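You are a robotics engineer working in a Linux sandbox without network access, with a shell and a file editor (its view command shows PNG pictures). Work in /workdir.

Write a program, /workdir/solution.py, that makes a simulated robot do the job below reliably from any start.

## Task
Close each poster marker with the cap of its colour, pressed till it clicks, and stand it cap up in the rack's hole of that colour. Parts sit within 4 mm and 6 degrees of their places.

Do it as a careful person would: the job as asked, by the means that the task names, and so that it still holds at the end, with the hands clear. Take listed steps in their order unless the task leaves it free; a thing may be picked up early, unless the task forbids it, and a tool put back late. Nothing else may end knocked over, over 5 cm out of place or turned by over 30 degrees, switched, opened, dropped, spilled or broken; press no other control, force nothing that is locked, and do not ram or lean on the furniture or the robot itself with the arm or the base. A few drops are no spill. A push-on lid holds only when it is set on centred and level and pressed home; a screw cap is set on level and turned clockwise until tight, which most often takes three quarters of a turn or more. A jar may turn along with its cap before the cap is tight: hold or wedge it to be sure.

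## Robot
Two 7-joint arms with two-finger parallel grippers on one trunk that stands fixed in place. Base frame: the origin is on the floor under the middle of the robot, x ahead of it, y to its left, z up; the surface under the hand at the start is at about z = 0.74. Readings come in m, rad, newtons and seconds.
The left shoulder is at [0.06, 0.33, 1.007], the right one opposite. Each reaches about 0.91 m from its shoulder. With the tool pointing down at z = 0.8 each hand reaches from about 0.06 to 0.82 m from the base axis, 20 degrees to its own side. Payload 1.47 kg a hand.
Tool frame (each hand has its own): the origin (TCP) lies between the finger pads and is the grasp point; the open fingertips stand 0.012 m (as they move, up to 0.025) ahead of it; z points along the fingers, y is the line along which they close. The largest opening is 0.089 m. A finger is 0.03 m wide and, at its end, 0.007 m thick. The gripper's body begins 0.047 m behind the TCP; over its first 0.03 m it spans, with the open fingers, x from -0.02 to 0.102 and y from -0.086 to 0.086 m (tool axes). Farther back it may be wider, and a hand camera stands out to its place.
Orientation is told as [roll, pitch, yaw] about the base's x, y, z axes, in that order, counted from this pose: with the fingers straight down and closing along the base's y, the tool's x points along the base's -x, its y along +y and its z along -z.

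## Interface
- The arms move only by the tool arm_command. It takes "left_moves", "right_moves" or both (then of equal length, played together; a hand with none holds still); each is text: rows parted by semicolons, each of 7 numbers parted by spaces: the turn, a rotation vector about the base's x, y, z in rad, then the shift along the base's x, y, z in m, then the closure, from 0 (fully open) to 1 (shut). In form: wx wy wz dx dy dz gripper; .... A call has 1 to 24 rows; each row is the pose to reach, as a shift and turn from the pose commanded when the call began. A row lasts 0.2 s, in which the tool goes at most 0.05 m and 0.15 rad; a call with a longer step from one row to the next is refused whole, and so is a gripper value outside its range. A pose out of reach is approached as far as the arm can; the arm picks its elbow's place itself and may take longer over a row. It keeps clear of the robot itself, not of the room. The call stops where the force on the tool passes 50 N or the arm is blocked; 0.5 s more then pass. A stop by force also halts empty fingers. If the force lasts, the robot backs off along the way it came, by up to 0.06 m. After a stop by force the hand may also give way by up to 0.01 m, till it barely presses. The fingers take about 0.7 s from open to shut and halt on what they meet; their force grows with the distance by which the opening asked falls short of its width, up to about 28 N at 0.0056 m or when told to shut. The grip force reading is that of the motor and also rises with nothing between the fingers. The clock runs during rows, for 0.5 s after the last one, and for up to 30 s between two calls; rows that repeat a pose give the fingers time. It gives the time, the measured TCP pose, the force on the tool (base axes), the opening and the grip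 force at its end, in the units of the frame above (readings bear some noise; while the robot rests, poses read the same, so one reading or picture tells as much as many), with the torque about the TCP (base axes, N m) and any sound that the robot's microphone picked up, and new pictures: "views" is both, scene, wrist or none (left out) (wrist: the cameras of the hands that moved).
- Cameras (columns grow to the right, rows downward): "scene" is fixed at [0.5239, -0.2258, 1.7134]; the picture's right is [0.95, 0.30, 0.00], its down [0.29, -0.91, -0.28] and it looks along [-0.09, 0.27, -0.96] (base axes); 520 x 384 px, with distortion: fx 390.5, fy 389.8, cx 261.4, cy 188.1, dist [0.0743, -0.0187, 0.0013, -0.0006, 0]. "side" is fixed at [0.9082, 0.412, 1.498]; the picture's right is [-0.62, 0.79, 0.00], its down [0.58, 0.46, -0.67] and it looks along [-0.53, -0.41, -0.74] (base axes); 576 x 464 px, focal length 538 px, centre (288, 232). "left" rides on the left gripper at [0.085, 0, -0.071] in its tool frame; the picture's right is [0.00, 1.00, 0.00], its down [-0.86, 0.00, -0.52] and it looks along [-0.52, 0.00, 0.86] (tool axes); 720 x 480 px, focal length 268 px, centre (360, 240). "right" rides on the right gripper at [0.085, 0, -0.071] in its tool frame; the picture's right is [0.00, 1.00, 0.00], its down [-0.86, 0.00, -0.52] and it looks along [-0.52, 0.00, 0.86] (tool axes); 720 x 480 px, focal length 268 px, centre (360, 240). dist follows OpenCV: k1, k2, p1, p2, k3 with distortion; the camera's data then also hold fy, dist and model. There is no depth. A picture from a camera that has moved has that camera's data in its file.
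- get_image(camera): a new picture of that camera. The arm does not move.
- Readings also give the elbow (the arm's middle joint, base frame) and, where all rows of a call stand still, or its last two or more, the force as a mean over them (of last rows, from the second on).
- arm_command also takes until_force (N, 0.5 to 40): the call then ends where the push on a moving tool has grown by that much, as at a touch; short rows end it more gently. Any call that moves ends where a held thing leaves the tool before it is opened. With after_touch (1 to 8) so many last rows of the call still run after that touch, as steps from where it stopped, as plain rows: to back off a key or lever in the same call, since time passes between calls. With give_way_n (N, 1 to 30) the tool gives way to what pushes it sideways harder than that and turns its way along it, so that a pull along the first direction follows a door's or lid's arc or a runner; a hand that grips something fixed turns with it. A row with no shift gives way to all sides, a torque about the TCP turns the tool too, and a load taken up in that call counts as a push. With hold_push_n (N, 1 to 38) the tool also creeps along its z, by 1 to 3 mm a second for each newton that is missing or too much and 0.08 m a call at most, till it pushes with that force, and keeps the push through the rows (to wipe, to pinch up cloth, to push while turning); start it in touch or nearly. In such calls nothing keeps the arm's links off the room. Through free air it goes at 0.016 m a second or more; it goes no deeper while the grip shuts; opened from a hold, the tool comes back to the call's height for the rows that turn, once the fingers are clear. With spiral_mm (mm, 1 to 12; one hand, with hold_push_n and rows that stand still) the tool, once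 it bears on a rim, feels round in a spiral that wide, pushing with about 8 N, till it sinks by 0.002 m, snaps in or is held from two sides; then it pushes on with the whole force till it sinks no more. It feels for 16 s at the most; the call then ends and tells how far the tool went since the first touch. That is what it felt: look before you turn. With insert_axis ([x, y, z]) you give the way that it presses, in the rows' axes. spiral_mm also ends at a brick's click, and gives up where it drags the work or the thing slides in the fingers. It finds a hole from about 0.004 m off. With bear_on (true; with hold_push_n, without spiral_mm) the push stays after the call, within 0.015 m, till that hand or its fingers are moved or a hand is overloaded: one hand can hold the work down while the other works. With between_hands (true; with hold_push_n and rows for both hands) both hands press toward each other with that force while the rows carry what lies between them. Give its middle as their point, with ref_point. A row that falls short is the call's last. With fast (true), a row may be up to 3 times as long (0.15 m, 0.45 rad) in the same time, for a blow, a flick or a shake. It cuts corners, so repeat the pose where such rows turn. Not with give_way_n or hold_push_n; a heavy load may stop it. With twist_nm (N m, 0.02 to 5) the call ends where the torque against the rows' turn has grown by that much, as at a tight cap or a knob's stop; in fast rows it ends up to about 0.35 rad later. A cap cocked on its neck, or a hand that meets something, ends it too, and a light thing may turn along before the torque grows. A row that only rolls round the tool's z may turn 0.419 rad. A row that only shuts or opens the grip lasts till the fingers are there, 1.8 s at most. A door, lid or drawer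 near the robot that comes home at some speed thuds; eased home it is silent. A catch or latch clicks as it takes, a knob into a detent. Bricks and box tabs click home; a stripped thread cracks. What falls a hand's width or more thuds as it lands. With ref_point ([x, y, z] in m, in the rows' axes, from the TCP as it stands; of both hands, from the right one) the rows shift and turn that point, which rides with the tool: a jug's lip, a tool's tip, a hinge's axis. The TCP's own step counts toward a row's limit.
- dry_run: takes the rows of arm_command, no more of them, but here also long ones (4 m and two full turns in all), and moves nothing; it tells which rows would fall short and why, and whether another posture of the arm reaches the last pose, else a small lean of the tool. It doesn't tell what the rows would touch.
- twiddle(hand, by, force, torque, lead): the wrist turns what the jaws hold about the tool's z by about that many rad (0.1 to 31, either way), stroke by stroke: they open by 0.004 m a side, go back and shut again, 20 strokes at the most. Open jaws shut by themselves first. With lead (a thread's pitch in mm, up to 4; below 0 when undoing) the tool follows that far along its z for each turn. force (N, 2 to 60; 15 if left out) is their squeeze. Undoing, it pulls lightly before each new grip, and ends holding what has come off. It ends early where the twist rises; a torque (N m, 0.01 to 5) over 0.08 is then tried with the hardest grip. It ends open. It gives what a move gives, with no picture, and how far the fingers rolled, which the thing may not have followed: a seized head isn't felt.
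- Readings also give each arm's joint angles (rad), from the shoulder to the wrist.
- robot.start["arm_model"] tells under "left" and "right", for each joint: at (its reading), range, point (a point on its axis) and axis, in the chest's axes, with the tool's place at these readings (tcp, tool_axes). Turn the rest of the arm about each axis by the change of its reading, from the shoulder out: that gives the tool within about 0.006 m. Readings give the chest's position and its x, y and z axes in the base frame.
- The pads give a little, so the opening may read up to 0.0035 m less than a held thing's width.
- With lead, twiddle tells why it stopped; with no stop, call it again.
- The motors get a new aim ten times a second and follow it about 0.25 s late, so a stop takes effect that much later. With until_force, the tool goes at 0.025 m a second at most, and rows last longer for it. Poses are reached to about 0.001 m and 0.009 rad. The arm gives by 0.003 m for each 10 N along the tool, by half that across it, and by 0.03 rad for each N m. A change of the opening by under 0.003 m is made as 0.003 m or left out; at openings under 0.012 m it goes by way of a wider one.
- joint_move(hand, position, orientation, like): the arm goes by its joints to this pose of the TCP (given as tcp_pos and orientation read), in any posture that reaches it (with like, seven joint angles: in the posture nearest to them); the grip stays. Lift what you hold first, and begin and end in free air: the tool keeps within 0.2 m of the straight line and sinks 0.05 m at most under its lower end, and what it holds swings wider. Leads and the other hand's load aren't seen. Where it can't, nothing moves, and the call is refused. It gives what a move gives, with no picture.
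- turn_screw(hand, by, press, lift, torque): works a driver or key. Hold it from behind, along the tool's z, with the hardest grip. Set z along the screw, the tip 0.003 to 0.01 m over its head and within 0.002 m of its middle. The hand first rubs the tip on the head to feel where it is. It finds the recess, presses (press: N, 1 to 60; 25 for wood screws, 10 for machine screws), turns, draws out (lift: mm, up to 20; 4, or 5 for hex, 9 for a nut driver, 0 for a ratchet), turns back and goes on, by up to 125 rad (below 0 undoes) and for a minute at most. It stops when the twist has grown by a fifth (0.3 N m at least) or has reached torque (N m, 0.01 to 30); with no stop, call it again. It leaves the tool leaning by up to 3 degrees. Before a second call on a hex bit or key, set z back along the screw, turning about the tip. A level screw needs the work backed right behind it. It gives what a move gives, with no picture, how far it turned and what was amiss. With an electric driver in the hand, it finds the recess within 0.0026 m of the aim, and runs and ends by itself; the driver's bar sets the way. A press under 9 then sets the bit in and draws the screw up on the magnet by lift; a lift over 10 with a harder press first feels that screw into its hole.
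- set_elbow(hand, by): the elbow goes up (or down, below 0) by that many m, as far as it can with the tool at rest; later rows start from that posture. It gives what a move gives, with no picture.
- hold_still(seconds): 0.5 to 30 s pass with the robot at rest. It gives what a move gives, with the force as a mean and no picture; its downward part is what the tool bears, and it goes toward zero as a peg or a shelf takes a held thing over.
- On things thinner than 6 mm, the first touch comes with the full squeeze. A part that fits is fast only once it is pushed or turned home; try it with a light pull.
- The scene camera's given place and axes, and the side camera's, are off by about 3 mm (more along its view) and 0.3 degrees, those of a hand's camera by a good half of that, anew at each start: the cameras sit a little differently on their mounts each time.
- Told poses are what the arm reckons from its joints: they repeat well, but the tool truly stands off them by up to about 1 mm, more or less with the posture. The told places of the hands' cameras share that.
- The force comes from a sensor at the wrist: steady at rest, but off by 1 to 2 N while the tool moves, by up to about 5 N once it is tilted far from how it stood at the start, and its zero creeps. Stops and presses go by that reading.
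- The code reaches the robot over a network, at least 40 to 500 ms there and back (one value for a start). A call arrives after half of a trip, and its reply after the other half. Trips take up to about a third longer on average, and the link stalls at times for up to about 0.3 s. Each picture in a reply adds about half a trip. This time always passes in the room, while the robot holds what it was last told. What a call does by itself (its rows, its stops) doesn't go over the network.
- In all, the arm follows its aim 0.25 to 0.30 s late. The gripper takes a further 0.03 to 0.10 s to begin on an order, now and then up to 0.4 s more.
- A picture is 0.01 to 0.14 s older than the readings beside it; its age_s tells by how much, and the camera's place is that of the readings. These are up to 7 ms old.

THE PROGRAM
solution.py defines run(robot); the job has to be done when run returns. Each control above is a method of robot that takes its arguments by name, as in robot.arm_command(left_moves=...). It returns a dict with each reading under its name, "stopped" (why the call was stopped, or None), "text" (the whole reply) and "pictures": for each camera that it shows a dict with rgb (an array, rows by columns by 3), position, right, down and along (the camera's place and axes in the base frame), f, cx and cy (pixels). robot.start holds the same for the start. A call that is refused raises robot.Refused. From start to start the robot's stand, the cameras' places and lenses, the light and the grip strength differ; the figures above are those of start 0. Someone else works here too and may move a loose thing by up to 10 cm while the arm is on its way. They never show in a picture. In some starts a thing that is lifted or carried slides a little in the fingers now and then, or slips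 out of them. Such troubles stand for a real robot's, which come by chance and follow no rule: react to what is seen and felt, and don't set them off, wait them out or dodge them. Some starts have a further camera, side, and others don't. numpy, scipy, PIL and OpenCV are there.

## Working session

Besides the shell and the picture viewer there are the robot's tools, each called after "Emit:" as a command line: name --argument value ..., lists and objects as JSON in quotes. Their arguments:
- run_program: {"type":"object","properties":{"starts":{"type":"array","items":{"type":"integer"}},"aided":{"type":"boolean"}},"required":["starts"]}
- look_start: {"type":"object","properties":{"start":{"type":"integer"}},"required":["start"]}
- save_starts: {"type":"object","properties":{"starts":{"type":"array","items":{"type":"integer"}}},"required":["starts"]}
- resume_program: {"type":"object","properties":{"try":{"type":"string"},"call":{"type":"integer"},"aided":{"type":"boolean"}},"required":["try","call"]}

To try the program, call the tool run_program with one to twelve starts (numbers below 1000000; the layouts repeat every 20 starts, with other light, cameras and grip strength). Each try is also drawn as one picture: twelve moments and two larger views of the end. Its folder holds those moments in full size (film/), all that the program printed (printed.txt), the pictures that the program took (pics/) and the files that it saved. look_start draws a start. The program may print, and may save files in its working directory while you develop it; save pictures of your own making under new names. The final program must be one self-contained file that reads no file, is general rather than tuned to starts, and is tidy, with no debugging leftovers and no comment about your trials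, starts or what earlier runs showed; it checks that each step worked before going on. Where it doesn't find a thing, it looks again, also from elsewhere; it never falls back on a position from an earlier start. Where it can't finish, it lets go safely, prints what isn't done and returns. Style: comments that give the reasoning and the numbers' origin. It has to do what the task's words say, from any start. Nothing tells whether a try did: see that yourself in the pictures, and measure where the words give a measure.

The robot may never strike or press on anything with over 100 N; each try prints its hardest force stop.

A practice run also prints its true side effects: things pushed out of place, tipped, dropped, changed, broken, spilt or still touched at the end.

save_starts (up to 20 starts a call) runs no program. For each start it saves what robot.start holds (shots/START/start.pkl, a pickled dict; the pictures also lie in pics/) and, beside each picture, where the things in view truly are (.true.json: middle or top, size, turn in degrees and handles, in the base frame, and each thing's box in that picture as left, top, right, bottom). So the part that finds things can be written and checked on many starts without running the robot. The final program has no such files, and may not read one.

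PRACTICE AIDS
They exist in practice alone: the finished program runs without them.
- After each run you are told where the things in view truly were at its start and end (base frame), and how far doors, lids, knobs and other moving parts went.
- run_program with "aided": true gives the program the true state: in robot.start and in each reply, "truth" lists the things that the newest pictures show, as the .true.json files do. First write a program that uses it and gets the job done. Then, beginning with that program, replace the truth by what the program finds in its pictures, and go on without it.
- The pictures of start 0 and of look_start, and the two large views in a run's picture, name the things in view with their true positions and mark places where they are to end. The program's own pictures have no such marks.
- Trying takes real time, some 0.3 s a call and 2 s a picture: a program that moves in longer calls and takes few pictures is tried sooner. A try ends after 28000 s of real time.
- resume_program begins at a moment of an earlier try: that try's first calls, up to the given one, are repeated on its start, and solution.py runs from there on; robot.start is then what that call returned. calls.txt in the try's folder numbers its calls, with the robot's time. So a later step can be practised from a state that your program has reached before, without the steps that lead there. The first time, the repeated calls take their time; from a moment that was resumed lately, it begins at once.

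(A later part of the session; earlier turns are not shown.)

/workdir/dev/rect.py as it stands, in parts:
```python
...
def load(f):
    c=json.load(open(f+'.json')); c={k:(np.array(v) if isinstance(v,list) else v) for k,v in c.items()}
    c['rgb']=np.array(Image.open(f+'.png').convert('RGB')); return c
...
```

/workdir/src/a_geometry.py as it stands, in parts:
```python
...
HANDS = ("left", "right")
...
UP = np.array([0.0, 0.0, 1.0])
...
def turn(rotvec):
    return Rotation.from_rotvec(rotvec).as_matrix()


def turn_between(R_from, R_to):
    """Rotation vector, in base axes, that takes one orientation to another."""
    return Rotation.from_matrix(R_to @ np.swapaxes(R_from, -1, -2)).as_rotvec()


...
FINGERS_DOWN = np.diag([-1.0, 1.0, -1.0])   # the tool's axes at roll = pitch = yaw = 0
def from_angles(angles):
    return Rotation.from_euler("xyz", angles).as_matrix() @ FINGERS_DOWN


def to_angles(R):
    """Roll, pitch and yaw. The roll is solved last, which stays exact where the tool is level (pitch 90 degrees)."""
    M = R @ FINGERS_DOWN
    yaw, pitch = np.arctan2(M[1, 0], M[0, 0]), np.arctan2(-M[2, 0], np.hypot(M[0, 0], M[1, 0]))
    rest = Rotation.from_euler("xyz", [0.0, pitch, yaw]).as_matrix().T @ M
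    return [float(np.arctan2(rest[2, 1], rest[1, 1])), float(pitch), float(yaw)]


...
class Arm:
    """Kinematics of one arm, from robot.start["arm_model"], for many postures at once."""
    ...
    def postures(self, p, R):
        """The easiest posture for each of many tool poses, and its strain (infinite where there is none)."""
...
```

```bash
cd /workdir; cat dev/t_geo.py; echo ------; cat dev/base.py; echo ------; cat dev/e5.py; echo -----; cat dev/rect.py; cat dev/mont.py
```

```text
import sys,pickle,time; sys.path.insert(0,'dev')
exec(open('src/a_geometry.py').read())
from rect import proj
from PIL import Image
np.set_printoptions(precision=3,suppress=True,linewidth=200)
d=pickle.load(open('shots/0/start.pkl','rb'))
arms={h:Arm(d['arm_model'][h],np.array(d['chest position']),np.array(d['chest axes'])) for h in HANDS}
L=pickle.load(open('runs/003_start0/log.pkl','rb'))
for r in L[:20:4]:
  for h in HANDS:
    if h+'_tcp_pos' in r:
        p,R,P,A=arms[h].forward(np.array([r[h+'_joint angles']])); print(h,(p[0]-r[h+'_tcp_pos'])*1e3,turn_between(R[0],from_angles(r[h+'_orientation'])))
rng=np.random.default_rng(0); n=300
p=np.c_[rng.uniform(.45,.75,n),rng.uniform(-.1,.3,n),rng.uniform(.8,.95,n)]; R=turn(rng.normal(0,.4,(n,3)))@turn(UP*rng.uniform(-3,3,n)[:,None])@FINGERS_DOWN
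t=time.time(); Q,s=arms['left'].postures(p,R); print(time.time()-t,np.isfinite(s).mean(),np.median(s))
st=None; out=[]
for i,r in enumerate(L):
    if 'left_tcp_pos' in r: st=r
    for c,pic in r['pictures'].items():
        if c in HANDS and i>=14:
            im=cv2.resize(pic['rgb'],None,fx=1,fy=1)
            for h in HANDS:
                B=placed(hand_balls(st[h+'_opening']),np.array(st[h+'_tcp_pos']),from_angles(st[h+'_orientation']))
                B=np.vstack([B,arms[h].links(arms[h].forward(np.array([st[h+'_joint angles']]))[2])[0]])
                for b in B:
                    z=(b[:3]-pic['position'])@pic['along']
                    if z>b[3]*1.2:
                        ax=unit(b[:3]-pic['position']); ring=b[:3]+b[3]*around(ax,np.linspace(0,6.28,24))
                        cv2.polylines(im,[proj(pic,ring).astype(np.int32)],True,(0,255,0) if h==c else (255,0,255),1)
            out.append(im)
print(len(out)); Image.fromarray(np.vstack([np.hstack([out[1],out[2]]),np.hstack([out[4],out[7]])])).save('a.png')
------
import numpy as np, cv2, pickle, sys, os
from scipy.spatial.transform import Rotation as Rot
np.set_printoptions(precision=4, suppress=True, linewidth=160)
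R0 = np.diag([-1.0, 1.0, -1.0])
def rpy2R(o): return Rot.from_euler('xyz', o).as_matrix() @ R0
def R2rpy(R): return Rot.from_matrix(R @ R0).as_euler('xyz')
def rv(v): return Rot.from_rotvec(v).as_matrix()
def logR(R): return Rot.from_matrix(R).as_rotvec()
class X:
    def __init__(s, robot):
        s.r = robot; s.last = robot.start; s.log=[]
        s.g = {'left':0.,'right':0.}
        s.cmd = {h:s.pose(h) for h in s.g}
    def pose(s,h): return np.array(s.last[h+'_tcp_pos']), rpy2R(s.last[h+'_orientation'])
    def rows(s,h,p,R,g,n):
        p0,R0_=s.cmd[h]; w=logR(R@R0_.T); d=p-p0
        return [np.r_[w*k/n,d*k/n,g] for k in range(1,n+1)]
    def move(s,h,p=None,R=None,g=None,step=0.04,hold=0,**kw):
        p=s.cmd[h][0] if p is None else np.array(p,float); R=s.cmd[h][1] if R is None else R
        g=s.g[h] if g is None else g
        while True:
            p0,Ra=s.cmd[h]; w=logR(R@Ra.T); d=p-p0
            n=int(max(1,np.ceil(np.linalg.norm(w)/0.14),np.ceil(np.linalg.norm(d)/step)))
            m=min(n,24-hold)
            rows=[np.r_[w*k/n,d*k/n,g] for k in range(1,m+1)]
            if m==n: rows+= [rows[-1]]*hold
            t='; '.join(' '.join('%.5f'%v for v in r) for r in rows)
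            k=dict(kw)
            if m<n: k.pop('views',None)
            s.last=s.r.arm_command(**{h+'_moves':t},**k); s.g[h]=g
            s.cmd[h]=(p0+rows[-1][3:6],rv(rows[-1][:3])@Ra)
            if s.last['stopped']:
                print('STOP',s.last['stopped']); s.cmd[h]=s.pose(h); break
            if m==n: break
        s.log.append(s.last)
        return s.last
    def show(s,h,tag=''):
        L=s.last; p,R=s.pose(h)
        print(tag,'t=%.1f'%L['time'],h,p,'err',(p-s.cmd[h][0])*1e3,logR(R@s.cmd[h][1].T),'F',L[h+'_ft_force'],'o',L[h+'_opening'],L[h+'_grip_force'],'q',L[h+'_joint angles'])
    def pic(s,c):
        r=s.r.get_image(camera=c); s.log.append(r); return r
    def save(s): pickle.dump(s.log,open('log.pkl','wb'))
------
import json
TR={}
def txt(rows): return '; '.join(' '.join('%.5f'%v for v in r) for r in rows)
def run(robot):
    x=X(robot); m='blue poster marker'; c=m+' cap'; F=open('notes.txt','w')
    def P(*a): print(*a,file=F,flush=True)
    held={}
    def upd(tag=''):
        for t in x.last.get('truth',[]):
            n=t['name']; p=np.array(t['centre'])
            if n in TR and n not in held.values() and np.abs(p-TR[n]['centre']).max()>0.0015: P('MOVED',x.last['time'],tag,n,TR[n]['centre'],t['centre'],t['yaw'],t['tilt'])
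            TR[n]=t
        for h,n in held.items():
            p,R=x.pose(h); P(' ',x.last['time'],tag,h,(R.T@(np.array(TR[n]['centre'])-p)*1e3).round(1),TR[n]['yaw'],TR[n]['tilt'],x.last[h+'_opening'],x.last[h+'_grip_force'],x.last.get('heard'),x.last['stopped'])
    def mv(tag,*a,**k): x.move(*a,**k); upd(tag)
    upd()
    C=lambda n: np.array(TR[n]['centre'])
    Rm=frame([0,0,-1],[1,0,0])
    mv('a','left',C(m)+[-0.014,0,0.15],rpy2R([0,0,1.6]),g=0.55); mv('b','left',C(m)+[-0.014,0,0.09],Rm,views='wrist')
    mv('c','left',C(m)+[-0.014,0,0.05]); mv('d','left',C(m)+[-0.014,0,0.035])
    mv('e','left',C(m)+[-0.014,0,0.0180],step=0.01); held['left']=m
    mv('f','left',g=1); mv('g','left',x.cmd['left'][0]+[0,0,0.11])
    Rc=frame([0,0,-1],[0,1,0])
    mv('h','right',C(c)+[0,0,0.12],Rc,g=0.5,views='wrist');mv('i','right',C(c)+[0,0,0.07]);mv('i','right',C(c)+[0,0,0.05])
    mv('j','right',C(c)+[0,0,0.0145]); held['right']=c; mv('k','right',g=1)
    mv('l','right',x.cmd['right'][0]+[0,0,0.11])
    lean=np.radians(30); dn=np.array([np.sin(lean),0,-np.cos(lean)])
    zM=unit(dn+[0,-1,0]); zC=unit(dn+[0,1,0]); a=-zC
    RM=frame(zM,a); RC=frame(zC,np.cross(zM,a)*np.sign(np.cross(zM,a)[0]))
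    sho=np.array([0.60,C('marker work board')[1],0.90])
    pM=sho-a*0.055-zM*0.018; pC=sho+a*0.0315
    mv('m','right',pC+a*0.07,RC); mv('n','left',pM,RM,views='wrist')
    for k in range(3):
        mv('w','right',pC+a*0.12); mv('w','left',pM+[0,0.08,0.02]); mv('w','left',pM); mv('w','right',pC+a*0.07)
    mv('o','right',pC+a*0.028,views='wrist'); x.pic('left')
    if min(x.last['left_opening'],x.last['right_opening'])<0.012: x.save(); return
    mv('p','right',pC-a*0.002,until_force=3)
    pC=x.pose('right')[0]; f0=np.array(x.last['right_ft_force'])
    for k in range(16):
        dF=2.5; p,R=x.pose('left'); q,S=x.pose('right'); f=np.array(x.last['right_ft_force']); f=f-a*(f@a)
        wM=logR(RM@R.T)+RM[:,1]*0.0025*dF; dM=a*(a@(pM-p))+a*0.00087*dF
        wC=logR(RC@S.T); dC=f*0.0005-a*0.0004*dF
        x.last=robot.arm_command(left_moves=txt([np.r_[wM*f,dM*f,1] for f in (1,1)]),right_moves=txt([np.r_[wC*f,dC*f,1] for f in (1,1)]))
        gap=(x.pose('right')[0]-pC-x.pose('left')[0]+pM)@a
        P('PRESS',(RM.T@np.array(x.last['right_ft_force'])).round(1),round(gap*1e3,1),(RM.T@logR(x.pose('left')[1]@RM.T)*57.3).round(1),x.last.get('heard'))
        if gap<-0.008: break
    upd('end'); x.pic('left'); x.save()
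-----
import json, numpy as np, cv2
from PIL import Image
def load(f):
    c=json.load(open(f+'.json')); c={k:(np.array(v) if isinstance(v,list) else v) for k,v in c.items()}
    c['rgb']=np.array(Image.open(f+'.png').convert('RGB')); return c
def proj(c,P):
    d=P-c['position']; z=d@c['along']
    return np.stack([c['cx']+c['f']*(d@c['right'])/z, c['cy']+c['f']*(d@c['down'])/z],-1)
def rect(c,o,u,v,ru,rv_,s=8000,grid=0.01):
    a=np.arange(ru[0],ru[1],1/s); b=np.arange(rv_[0],rv_[1],1/s)
    P=np.array(o)+a[None,:,None]*np.array(u)+b[:,None,None]*np.array(v)
    q=(proj(c,P)-0.5).astype(np.float32)
    im=cv2.remap(c['rgb'],q[...,0],q[...,1],cv2.INTER_CUBIC)
    for t in np.arange(np.ceil(ru[0]/grid)*grid,ru[1],grid):
        x=int((t-ru[0])*s); cv2.line(im,(x,0),(x,14),(255,255,0),1); cv2.putText(im,'%d'%round(t*1e3),(x+2,24),0,0.4,(255,255,0),1); im[::6,min(x,im.shape[1]-1)]=255
    for t in np.arange(np.ceil(rv_[0]/grid)*grid,rv_[1],grid):
        y=int((t-rv_[0])*s); cv2.putText(im,'%d'%round(t*1e3),(2,y),0,0.4,(255,255,0),1); im[min(y,im.shape[0]-1),::6]=255
    return im
import sys
from PIL import Image
fs=sys.argv[2:]; ims=[Image.open(f) for f in fs]; n=2 if len(ims)<=4 else 3
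w=max(i.width for i in ims); h=max(i.height for i in ims)
W=Image.new('RGB',(w*n,h*((len(ims)+n-1)//n)))
for i,m in enumerate(ims): W.paste(m,((i%n)*w,(i//n)*h))
W.save(sys.argv[1])
```

```bash
cd /workdir; sed -i 's/out\[7\]/out[6]/' dev/t_geo.py; python dev/t_geo.py | tail -3; python - <<'E'
import pickle
d=pickle.load(open('shots/0/start.pkl','rb'))
print(d.keys()); print(d['arm_model']); print({k:(v if k!='rgb' else 0) for k,v in d['pictures']['left'].items()}); print({k:(v if k!='rgb' else 0) for k,v in d['pictures']['scene'].items()})
E
```

```text
right [-0.433  0.479 -0.175] [-0.    -0.001 -0.001]
0.09846615791320801 0.7733333333333333 0.04186390318624628
7
dict_keys(['stopped', 'text', 'time', 'left_tcp_pos', 'left_orientation', 'left_ft_force', 'left_moment', 'left_opening', 'left_grip_force', 'left_joint angles', 'left_elbow', 'right_tcp_pos', 'right_orientation', 'right_ft_force', 'right_moment', 'right_opening', 'right_grip_force', 'right_joint angles', 'right_elbow', 'chest position', 'chest axes', 'pictures', 'arm_model'])
{'left': {'at': [0.65432, -0.43982, -0.28798, 2.04902, -0.1213, 1.51687, -2.74261], 'range': [[-3.05433, 3.05433], [-2.02458, 2.05949], [-3.05433, 3.05433], [-0.05236, 3.15905], [-3.05433, 3.05433], [-1.65806, 3.10669], [-3.05433, 3.05433]], 'point': [[0.06, 0.33, 0.0], [0.06, 0.33, 0.0], [-0.039, 0.4059, 0.2651], [0.0062, 0.39, 0.2866], [0.3289, 0.2642, 0.3448], [0.3289, 0.2642, 0.3448], [0.3989, 0.2346, 0.2478]], 'axis': [[0.0, 0.0, -1.0], [0.6087, 0.7934, 0.0], [0.3378, -0.2591, -0.9049], [0.3797, 0.9172, -0.1209], [-0.9201, 0.388, 0.0541], [0.3885, 0.9214, -0.0001], [0.0003, 0.0, 1.0]], 'slides': [False, False, False, False, False, False, False], 'tcp': [0.3988, 0.2346, 0.098], 'tool_axes': [[-1.0, 0.0, 0.0003], [0.0, 1.0, 0.0], [-0.0003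, 0.0, -1.0]]}, 'right': {'at': [0.77248, -0.23562, -0.09948, 1.92265, -0.02286, 1.45299, -2.46301], 'range': [[-3.05433, 3.05433], [-2.02458, 2.05949], [-3.05433, 3.05433], [-0.05236, 3.15905], [-3.05433, 3.05433], [-1.65806, 3.10669], [-3.05433, 3.05433]], 'point': [[0.06, -0.33, 0.0], [0.06, -0.33, 0.0], [0.011, -0.3777, 0.2849], [0.051, -0.346, 0.2971], [0.324, -0.1282, 0.3339], [0.324, -0.1282, 0.3339], [0.3832, -0.0805, 0.2369]], 'axis': [[0.0, 0.0, 1.0], [-0.698, 0.7161, 0.0], [-0.1671, -0.1629, 0.9724], [-0.6254, 0.78, 0.0232], [0.7731, 0.6234, -0.1172], [-0.6276, 0.7785, 0.0004], [0.0, 0.0006, -1.0]], 'slides': [False, False, False, False, False, False, False], 'tcp': [0.3832, -0.0804, 0.0871], 'tool_axes': [[-1.0, 0.0, 0.0], [0.0, 1.0, 0.0006], [0.0, 0.0006, -1.0]]}}
{'position': array([0.3131, 0.2349, 1.1748]), 'right': array([0.e+00, 1.e+00, 8.e-04]), 'down': array([ 8.562e-01, -4.000e-04,  5.168e-01]), 'along': array([ 5.168e-01,  7.000e-04, -8.562e-01]), 'f': 268.3, 'cx': 360.0, 'cy': 240.0, 'age_s': 0.106, 'rgb': 0}
{'position': array([ 0.5239, -0.2258,  1.7134]), 'right': array([0.9531, 0.3026, 0.    ]), 'down': array([ 0.2902, -0.914 , -0.2836]), 'along': array([-0.0858,  0.2703, -0.959 ]), 'f': 390.5, 'cx': 261.4, 'cy': 188.1, 'fy': 389.8, 'dist': array([ 0.0743, -0.0187,  0.0013, -0.0006,  0.    ]), 'model': 'radial', 'age_s': 0.104, 'rgb': 0}
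```

View /workdir/a.png

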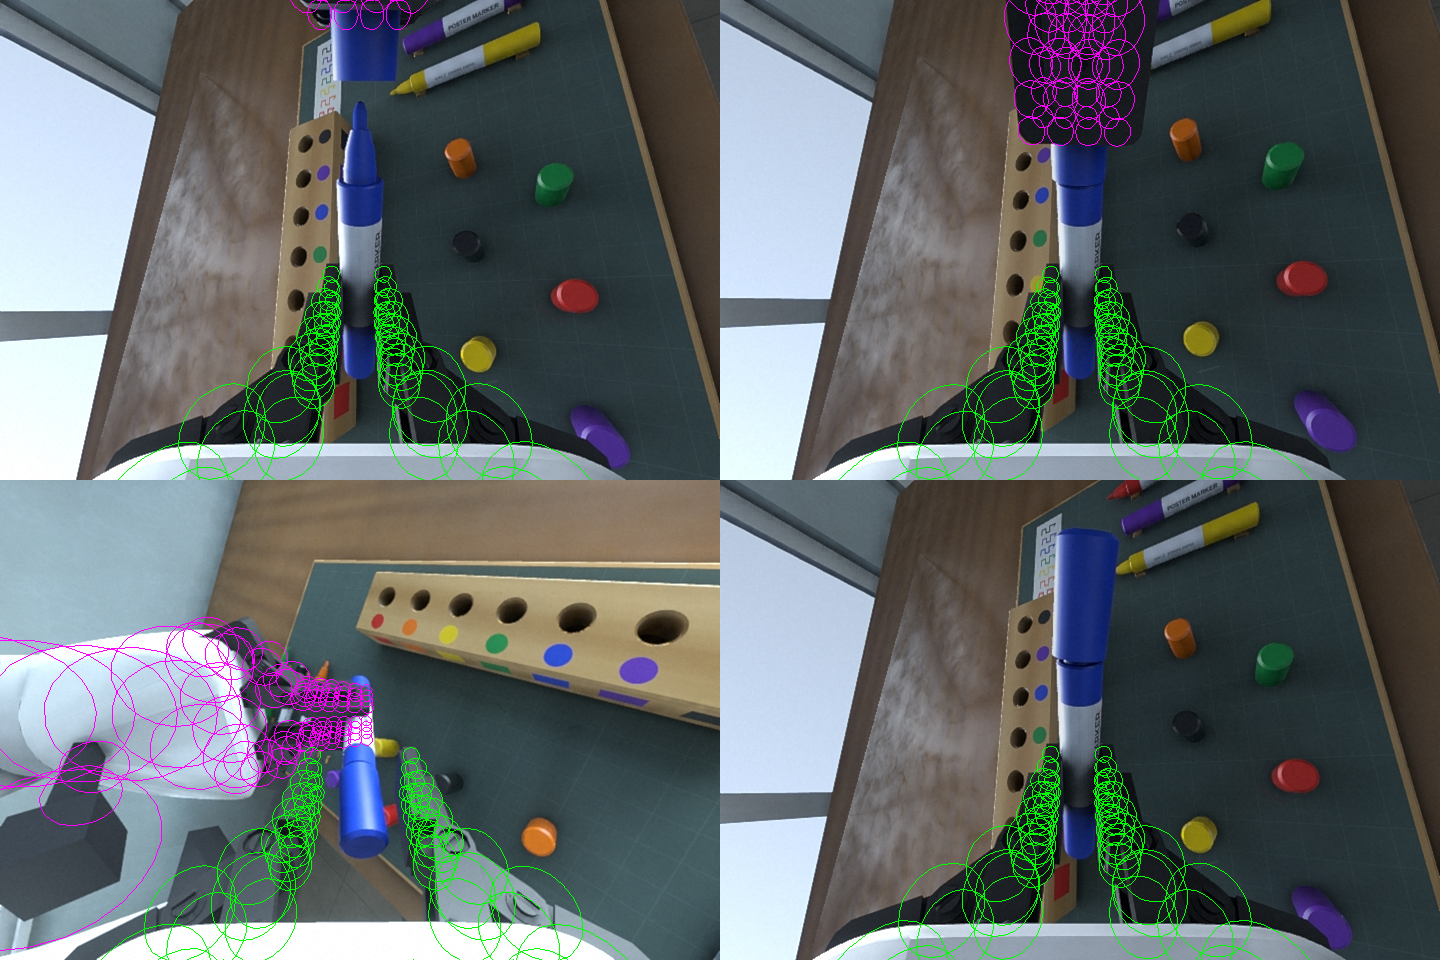

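View /workdir/start0/pics/000_side.png

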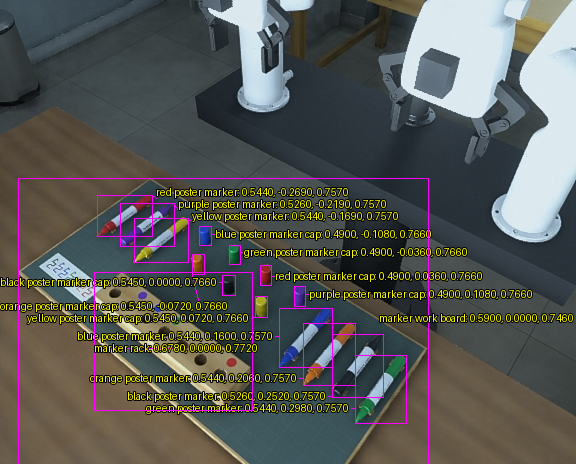

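```bash
cd /workdir; python - <<'E'
import pickle
L=pickle.load(open('runs/003_start0/log.pkl','rb'))
for i in (0,8,14,16,20,len(L)-1):
    r=L[i]
    print(i,[t for t in r.get('truth',[]) if 'blue' in t['name'] or (i==0 and 'rack' in t['name'])])
E
cat > dev/e7.py <<'E'
import time
def run(robot):
    d=robot.start; F=open('notes.txt','w'); np.set_printoptions(precision=3,suppress=True,linewidth=200)
    arms={h:Arm(d['arm_model'][h],np.array(d['chest position']),np.array(d['chest axes'])) for h in HANDS}
    rng=np.random.default_rng(1); last=d
    for k in range(16):
        h='left'
        n=20
        p=np.c_[rng.uniform(.45,.7,n),rng.uniform(.15,.35,n),rng.uniform(.92,1.0,n)]; R=turn(rng.normal(0,.5,(n,3)))@turn(UP*rng.uniform(-3,3,n)[:,None])@FINGERS_DOWN
        Q,s=arms[h].postures(p,R); i=np.argmax(s<0.6); q0=np.array(last[h+'_joint angles']); t0=last['time']; w=time.time()
        try:
            last=robot.joint_move(hand=h,position=p[i].tolist(),orientation=to_angles(R[i]),like=Q[i].tolist())
        except robot.Refused as e:
            print('REFUSED',e,q0,Q[i],file=F); continue
        print(k,'dt %.1f real %.1f'%(last['time']-t0,time.time()-w),'dq',Q[i]-q0,'qerr',np.array(last[h+'_joint angles'])-Q[i],'perr',(np.array(last[h+'_tcp_pos'])-p[i])*1e3,turn_between(R[i],from_angles(last[h+'_orientation'])),last['stopped'],file=F)
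        if k<2: print(last['text'],file=F)
        if k%4==3:
            a=np.array(last[h+'_joint angles']); last=robot.arm_command(left_moves='0 0 0 0 0 -0.03 0; 0 0 0 0 0 -0.06 0; 0 0 0 0 0 -0.03 0;0 0 0 0 0 0 0'); print('   after rows',np.array(last[h+'_joint angles'])-a,file=F)
    F.close()
E
cat src/a_geometry.py dev/e7.py > solution.py
```

```text
0 [{'name': 'blue poster marker', 'centre': [0.544, 0.16, 0.757], 'size': [0.016, 0.016, 0.128], 'yaw': 90.0, 'tilt': 90, 'foot_top_z': [0.748, 0.765]}, {'name': 'blue poster marker cap', 'centre': [0.49, -0.108, 0.766], 'size': [0.018, 0.018, 0.034], 'yaw': 90.0, 'tilt': 0, 'foot_top_z': [0.749, 0.783]}, {'name': 'marker rack', 'centre': [0.678, 0.0, 0.772], 'size': [0.28, 0.06, 0.046], 'yaw': -90.0, 'tilt': 0, 'foot_top_z': [0.749, 0.795]}]
8 [{'name': 'blue poster marker', 'centre': [0.544, 0.16, 0.868], 'size': [0.016, 0.016, 0.128], 'yaw': 90.0, 'tilt': 90, 'foot_top_z': [0.86, 0.877]}, {'name': 'blue poster marker cap', 'centre': [0.49, -0.108, 0.766], 'size': [0.018, 0.018, 0.034], 'yaw': 90.0, 'tilt': 0, 'foot_top_z': [0.749, 0.783]}]
14 [{'name': 'blue poster marker', 'centre': [0.575, 0.029, 0.875], 'size': [0.016, 0.016, 0.128], 'yaw': -3.0, 'tilt': 52, 'foot_top_z': [0.827, 0.923]}, {'name': 'blue poster marker cap', 'centre': [0.544, -0.032, 0.927], 'size': [0.018, 0.018, 0.034], 'yaw': 0.0, 'tilt': 52, 'foot_top_z': [0.907, 0.947]}]
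16 [{'name': 'blue poster marker', 'centre': [0.575, 0.029, 0.875], 'size': [0.016, 0.016, 0.128], 'yaw': -3.0, 'tilt': 52, 'foot_top_z': [0.827, 0.923]}, {'name': 'blue poster marker cap', 'centre': [0.547, -0.027, 0.923], 'size': [0.018, 0.018, 0.034], 'yaw': 0.0, 'tilt': 52, 'foot_top_z': [0.902, 0.943]}]
20 [{'name': 'blue poster marker', 'centre': [0.575, 0.029, 0.875], 'size': [0.016, 0.016, 0.128], 'yaw': -3.0, 'tilt': 52, 'foot_top_z': [0.827, 0.923]}, {'name': 'blue poster marker cap', 'centre': [0.552, -0.016, 0.913], 'size': [0.018, 0.018, 0.034], 'yaw': 0.0, 'tilt': 52, 'foot_top_z': [0.893, 0.934]}]
35 [{'name': 'blue poster marker', 'centre': [0.575, 0.029, 0.875], 'size': [0.016, 0.016, 0.128], 'yaw': -3.0, 'tilt': 52, 'foot_top_z': [0.826, 0.923]}, {'name': 'blue poster marker cap', 'centre': [0.554, -0.013, 0.91], 'size': [0.018, 0.018, 0.034], 'yaw': -5.0, 'tilt': 58, 'foot_top_z': [0.89, 0.929]}]
```

Emit:
run_program --starts '[0]'

```text
start 0: the program ran to its end; ended at 60 s after 20 calls; force stops 0; side effects: none; picture: runs/009_start0/film.png
truly, at the start (base frame, m): red poster marker middle [0.544, -0.269, 0.757], turned 90.0 degrees; orange poster marker middle [0.544, 0.206, 0.757], turned 90.0 degrees; yellow poster marker middle [0.544, -0.169, 0.757], turned 90.0 degrees; green poster marker middle [0.544, 0.298, 0.757], turned 90.0 degrees; blue poster marker middle [0.544, 0.16, 0.757], turned 90.0 degrees; purple poster marker middle [0.526, -0.219, 0.757], turned 90.0 degrees; black poster marker middle [0.526, 0.252, 0.757], turned 90.0 degrees; red poster marker cap middle [0.49, 0.036, 0.766], turned 90.0 degrees; orange poster marker cap middle [0.545, -0.072, 0.766], turned 90.0 degrees; yellow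 poster marker cap middle [0.545, 0.072, 0.766], turned 90.0 degrees; green poster marker cap middle [0.49, -0.036, 0.766], turned 90.0 degrees; blue poster marker cap middle [0.49, -0.108, 0.766], turned 90.0 degrees; purple poster marker cap middle [0.49, 0.108, 0.766], turned 90.0 degrees; black poster marker cap middle [0.545, 0.0, 0.766], turned 90.0 degrees; marker work board middle [0.59, 0.0, 0.746], turned -90.0 degrees; marker rack middle [0.678, 0.0, 0.772], turned -90.0 degrees
truly, at the end (base frame, m): red poster marker middle [0.544, -0.269, 0.757], turned 90.0 degrees; orange poster marker middle [0.544, 0.206, 0.757], turned 90.0 degrees; yellow poster marker middle [0.544, -0.169, 0.757], turned 90.0 degrees; green poster marker middle [0.544, 0.298, 0.757], turned 90.0 degrees; blue poster marker middle [0.544, 0.16, 0.757], turned 90.0 degrees; purple poster marker middle [0.526, -0.219, 0.757], turned 90.0 degrees; black poster marker middle [0.526, 0.252, 0.757], turned 90.0 degrees; red poster marker cap middle [0.49, 0.036, 0.766], turned 90.0 degrees; orange poster marker cap middle [0.545, -0.072, 0.766], turned 90.0 degrees; yellow poster marker cap middle [0.545, 0.072, 0.766], turned 90.0 degrees; green poster marker cap middle [0.49, -0.036, 0.766], turned 90.0 degrees; blue poster marker cap middle [0.49, -0.108, 0.766], turned 90.0 degrees; purple poster marker cap middle [0.49, 0.108, 0.766], turned 90.0 degrees; black poster marker cap middle [0.545, 0.0, 0.766], turned 90.0 degrees; marker work board middle [0.59, 0.0, 0.746], turned -90.0 degrees; marker rack middle [0.678, 0.0, 0.772], turned -90.0 degrees
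```

```bash
cd /workdir; cat runs/009_start0/notes.txt
```

```text
0 dt 1.6 real 0.8 dq [-0.488  0.616  0.1   -0.231  0.327 -0.339  0.155] qerr [-0.025  0.002  0.026 -0.003 -0.005  0.002  0.002] perr [-0.055  0.027 -0.806] [-0.002  0.004 -0.001] None
time: 1.6
left_tcp_pos: [0.5779, 0.3001, 0.9705]
left_orientation: [-0.115, 0.114, 0.649]
left_ft_force: [0.2, 0.5, 0.1]
left_moment: [-0.06, 0.03, -0.01]
left_opening: 0.0888
left_grip_force: 0.1
left_joint angles: [0.141, 0.178, -0.162, 1.815, 0.202, 1.18, -2.585]
left_elbow: [0.1632, 0.3239, 1.286]
right_tcp_pos: [0.3833, -0.0803, 1.0942]
right_orientation: [0.0, 0.0, 0.0]
right_ft_force: [0.2, 0.1, -0.1]
right_moment: [-0.01, 0.04, -0.02]
right_opening: 0.0888
right_grip_force: 0.1
right_joint angles: [0.773, -0.236, -0.099, 1.923, -0.023, 1.452, -2.463]
right_elbow: [0.051, -0.3459, 1.304]
chest position: [-0.0001, -0.0, 1.007]
chest axes: [[1.0, 0.0, 0.0], [0.0, 1.0, 0.0], [0.0, 0.0, 1.0]]
1 dt 1.8 real 0.8 dq [ 0.459 -0.054  0.024  0.062 -0.584  0.365  0.053] qerr [-0.026 -0.007  0.028  0.006 -0.002 -0.002  0.003] perr [-0.371 -0.315  0.643] [-0.003 -0.005 -0.003] None
time: 3.4
left_tcp_pos: [0.4689, 0.2277, 0.9805]
left_orientation: [0.544, 0.117, 0.092]
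left_ft_force: [0.1, -0.7, 0.0]
left_moment: [0.07, 0.05, -0.02]
left_opening: 0.0888
left_grip_force: 0.0
left_joint angles: [0.574, 0.117, -0.11, 1.883, -0.384, 1.543, -2.529]
left_elbow: [0.135, 0.288, 1.292]
right_tcp_pos: [0.383, -0.0806, 1.0942]
right_orientation: [0.0, 0.0, 0.0]
right_ft_force: [0.0, -0.1, -0.2]
right_moment: [0.01, 0.0, 0.0]
right_opening: 0.0888
right_grip_force: 0.1
right_joint angles: [0.773, -0.236, -0.099, 1.923, -0.023, 1.454, -2.463]
right_elbow: [0.051, -0.3459, 1.304]
chest position: [-0.0001, -0.0002, 1.007]
chest axes: [[1.0, -0.0001, 0.0], [0.0001, 1.0, 0.0001], [0.0, -0.0001, 1.0]]
2 dt 4.2 real 1.9 dq [-0.073  0.182 -0.048 -0.131  0.126 -0.306  2.763] qerr [-0.002 -0.001  0.001  0.002  0.001 -0.003 -0.002] perr [ 0.317 -0.127 -0.012] [-0.003 -0.001 -0.002] None
3 dt 2.1 real 1.3 dq [-0.149  0.492  0.004 -0.914  0.325  0.62  -0.649] qerr [-0.011  0.001  0.027 -0.002 -0.021  0.     0.01 ] perr [ 0.54  -0.038  0.183] [ 0.004 -0.003  0.   ] None
   after rows [-0.007 -0.013  0.011  0.017 -0.002 -0.009  0.   ]
4 dt 2.5 real 1.3 dq [-0.215 -0.677 -0.07   1.274  0.613 -0.522 -1.242] qerr [-0.03   0.     0.03   0.    -0.    -0.002  0.   ] perr [-0.073  0.343 -0.405] [-0.001  0.001  0.   ] None
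5 dt 5.5 real 2.7 dq [ 0.53  -0.578 -0.549  0.673 -1.517 -1.164  4.004] qerr [-0.064  0.011  0.076  0.015  0.088 -0.017 -0.058] perr [-0.637 -0.175  0.368] [0.001 0.001 0.003] None
6 dt 3.0 real 1.7 dq [ 0.112  0.988  0.483 -1.423  0.386  1.692 -0.783] qerr [ 0.007 -0.002 -0.01   0.004  0.005 -0.005 -0.008] perr [ 0.178 -0.178  0.114] [-0.005  0.002 -0.005] None
7 dt 5.4 real 2.9 dq [-0.272 -0.303 -0.021  0.519  0.139 -0.917 -3.788] qerr [-0.077 -0.004  0.083  0.001 -0.023  0.001  0.018] perr [ 0.286 -0.08   0.281] [-0.001 -0.003  0.003] None
   after rows [ 0.047  0.    -0.052  0.004  0.013 -0.003 -0.01 ]
8 dt 3.8 real 2.0 dq [-0.332 -0.095 -0.06   0.056  0.925  0.585  2.369] qerr [ 0.049  0.004 -0.053 -0.004  0.003  0.006 -0.002] perr [0.155 0.533 0.023] [ 0.001  0.002 -0.002] None
9 dt 3.6 real 1.9 dq [ 0.183 -0.437  0.096  0.548 -0.811 -0.729 -2.262] qerr [ 0.002 -0.001 -0.004  0.003  0.    -0.004 -0.002] perr [ 0.072  0.496 -0.493] [-0.002 -0.002 -0.001] None
10 dt 6.1 real 3.0 dq [-0.137  0.865 -0.008 -1.147  0.449  0.432  4.525] qerr [ 0.031  0.001 -0.041  0.003  0.018  0.003 -0.008] perr [-0.561 -0.545 -0.067] [ 0.004  0.001 -0.001] None
11 dt 2.1 real 1.1 dq [-0.083 -0.355 -0.027  0.706  0.82  -0.202  0.289] qerr [-0.064 -0.003  0.069  0.002 -0.008 -0.009  0.002] perr [ 0.    -0.122  0.03 ] [-0.002 -0.001 -0.001] None
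   after rows [ 0.056  0.    -0.059  0.004  0.007  0.007 -0.003]
12 dt 3.7 real 1.8 dq [-0.206 -0.257 -0.041  0.232 -0.256  0.374 -2.258] qerr [ 0.04  -0.005 -0.039  0.005  0.001 -0.004  0.001] perr [-0.286  0.229  0.379] [-0.001 -0.002  0.005] None
13 dt 2.9 real 1.9 dq [ 0.573  1.061  0.132 -1.433 -1.6    0.355 -0.061] qerr [-0.004 -0.003  0.009  0.004 -0.004 -0.001  0.003] perr [ 0.095 -0.264  0.112] [-0.004 -0.001  0.   ] None
14 dt 1.9 real 1.2 dq [ 0.089 -0.643  0.031  0.77   0.091  0.056 -0.473] qerr [-0.019 -0.006  0.023  0.006 -0.005 -0.002  0.009] perr [-0.027 -0.537  0.504] [-0.003 -0.008 -0.001] None
15 dt 3.3 real 1.9 dq [-0.496 -0.082 -0.074  0.06   1.227 -0.199 -2.002] qerr [-0.003  0.     0.004 -0.002 -0.006  0.002  0.   ] perr [-0.35   0.276  0.185] [ 0.003  0.002 -0.005] None
   after rows [-0.011  0.     0.014  0.    -0.003 -0.004  0.005]
```

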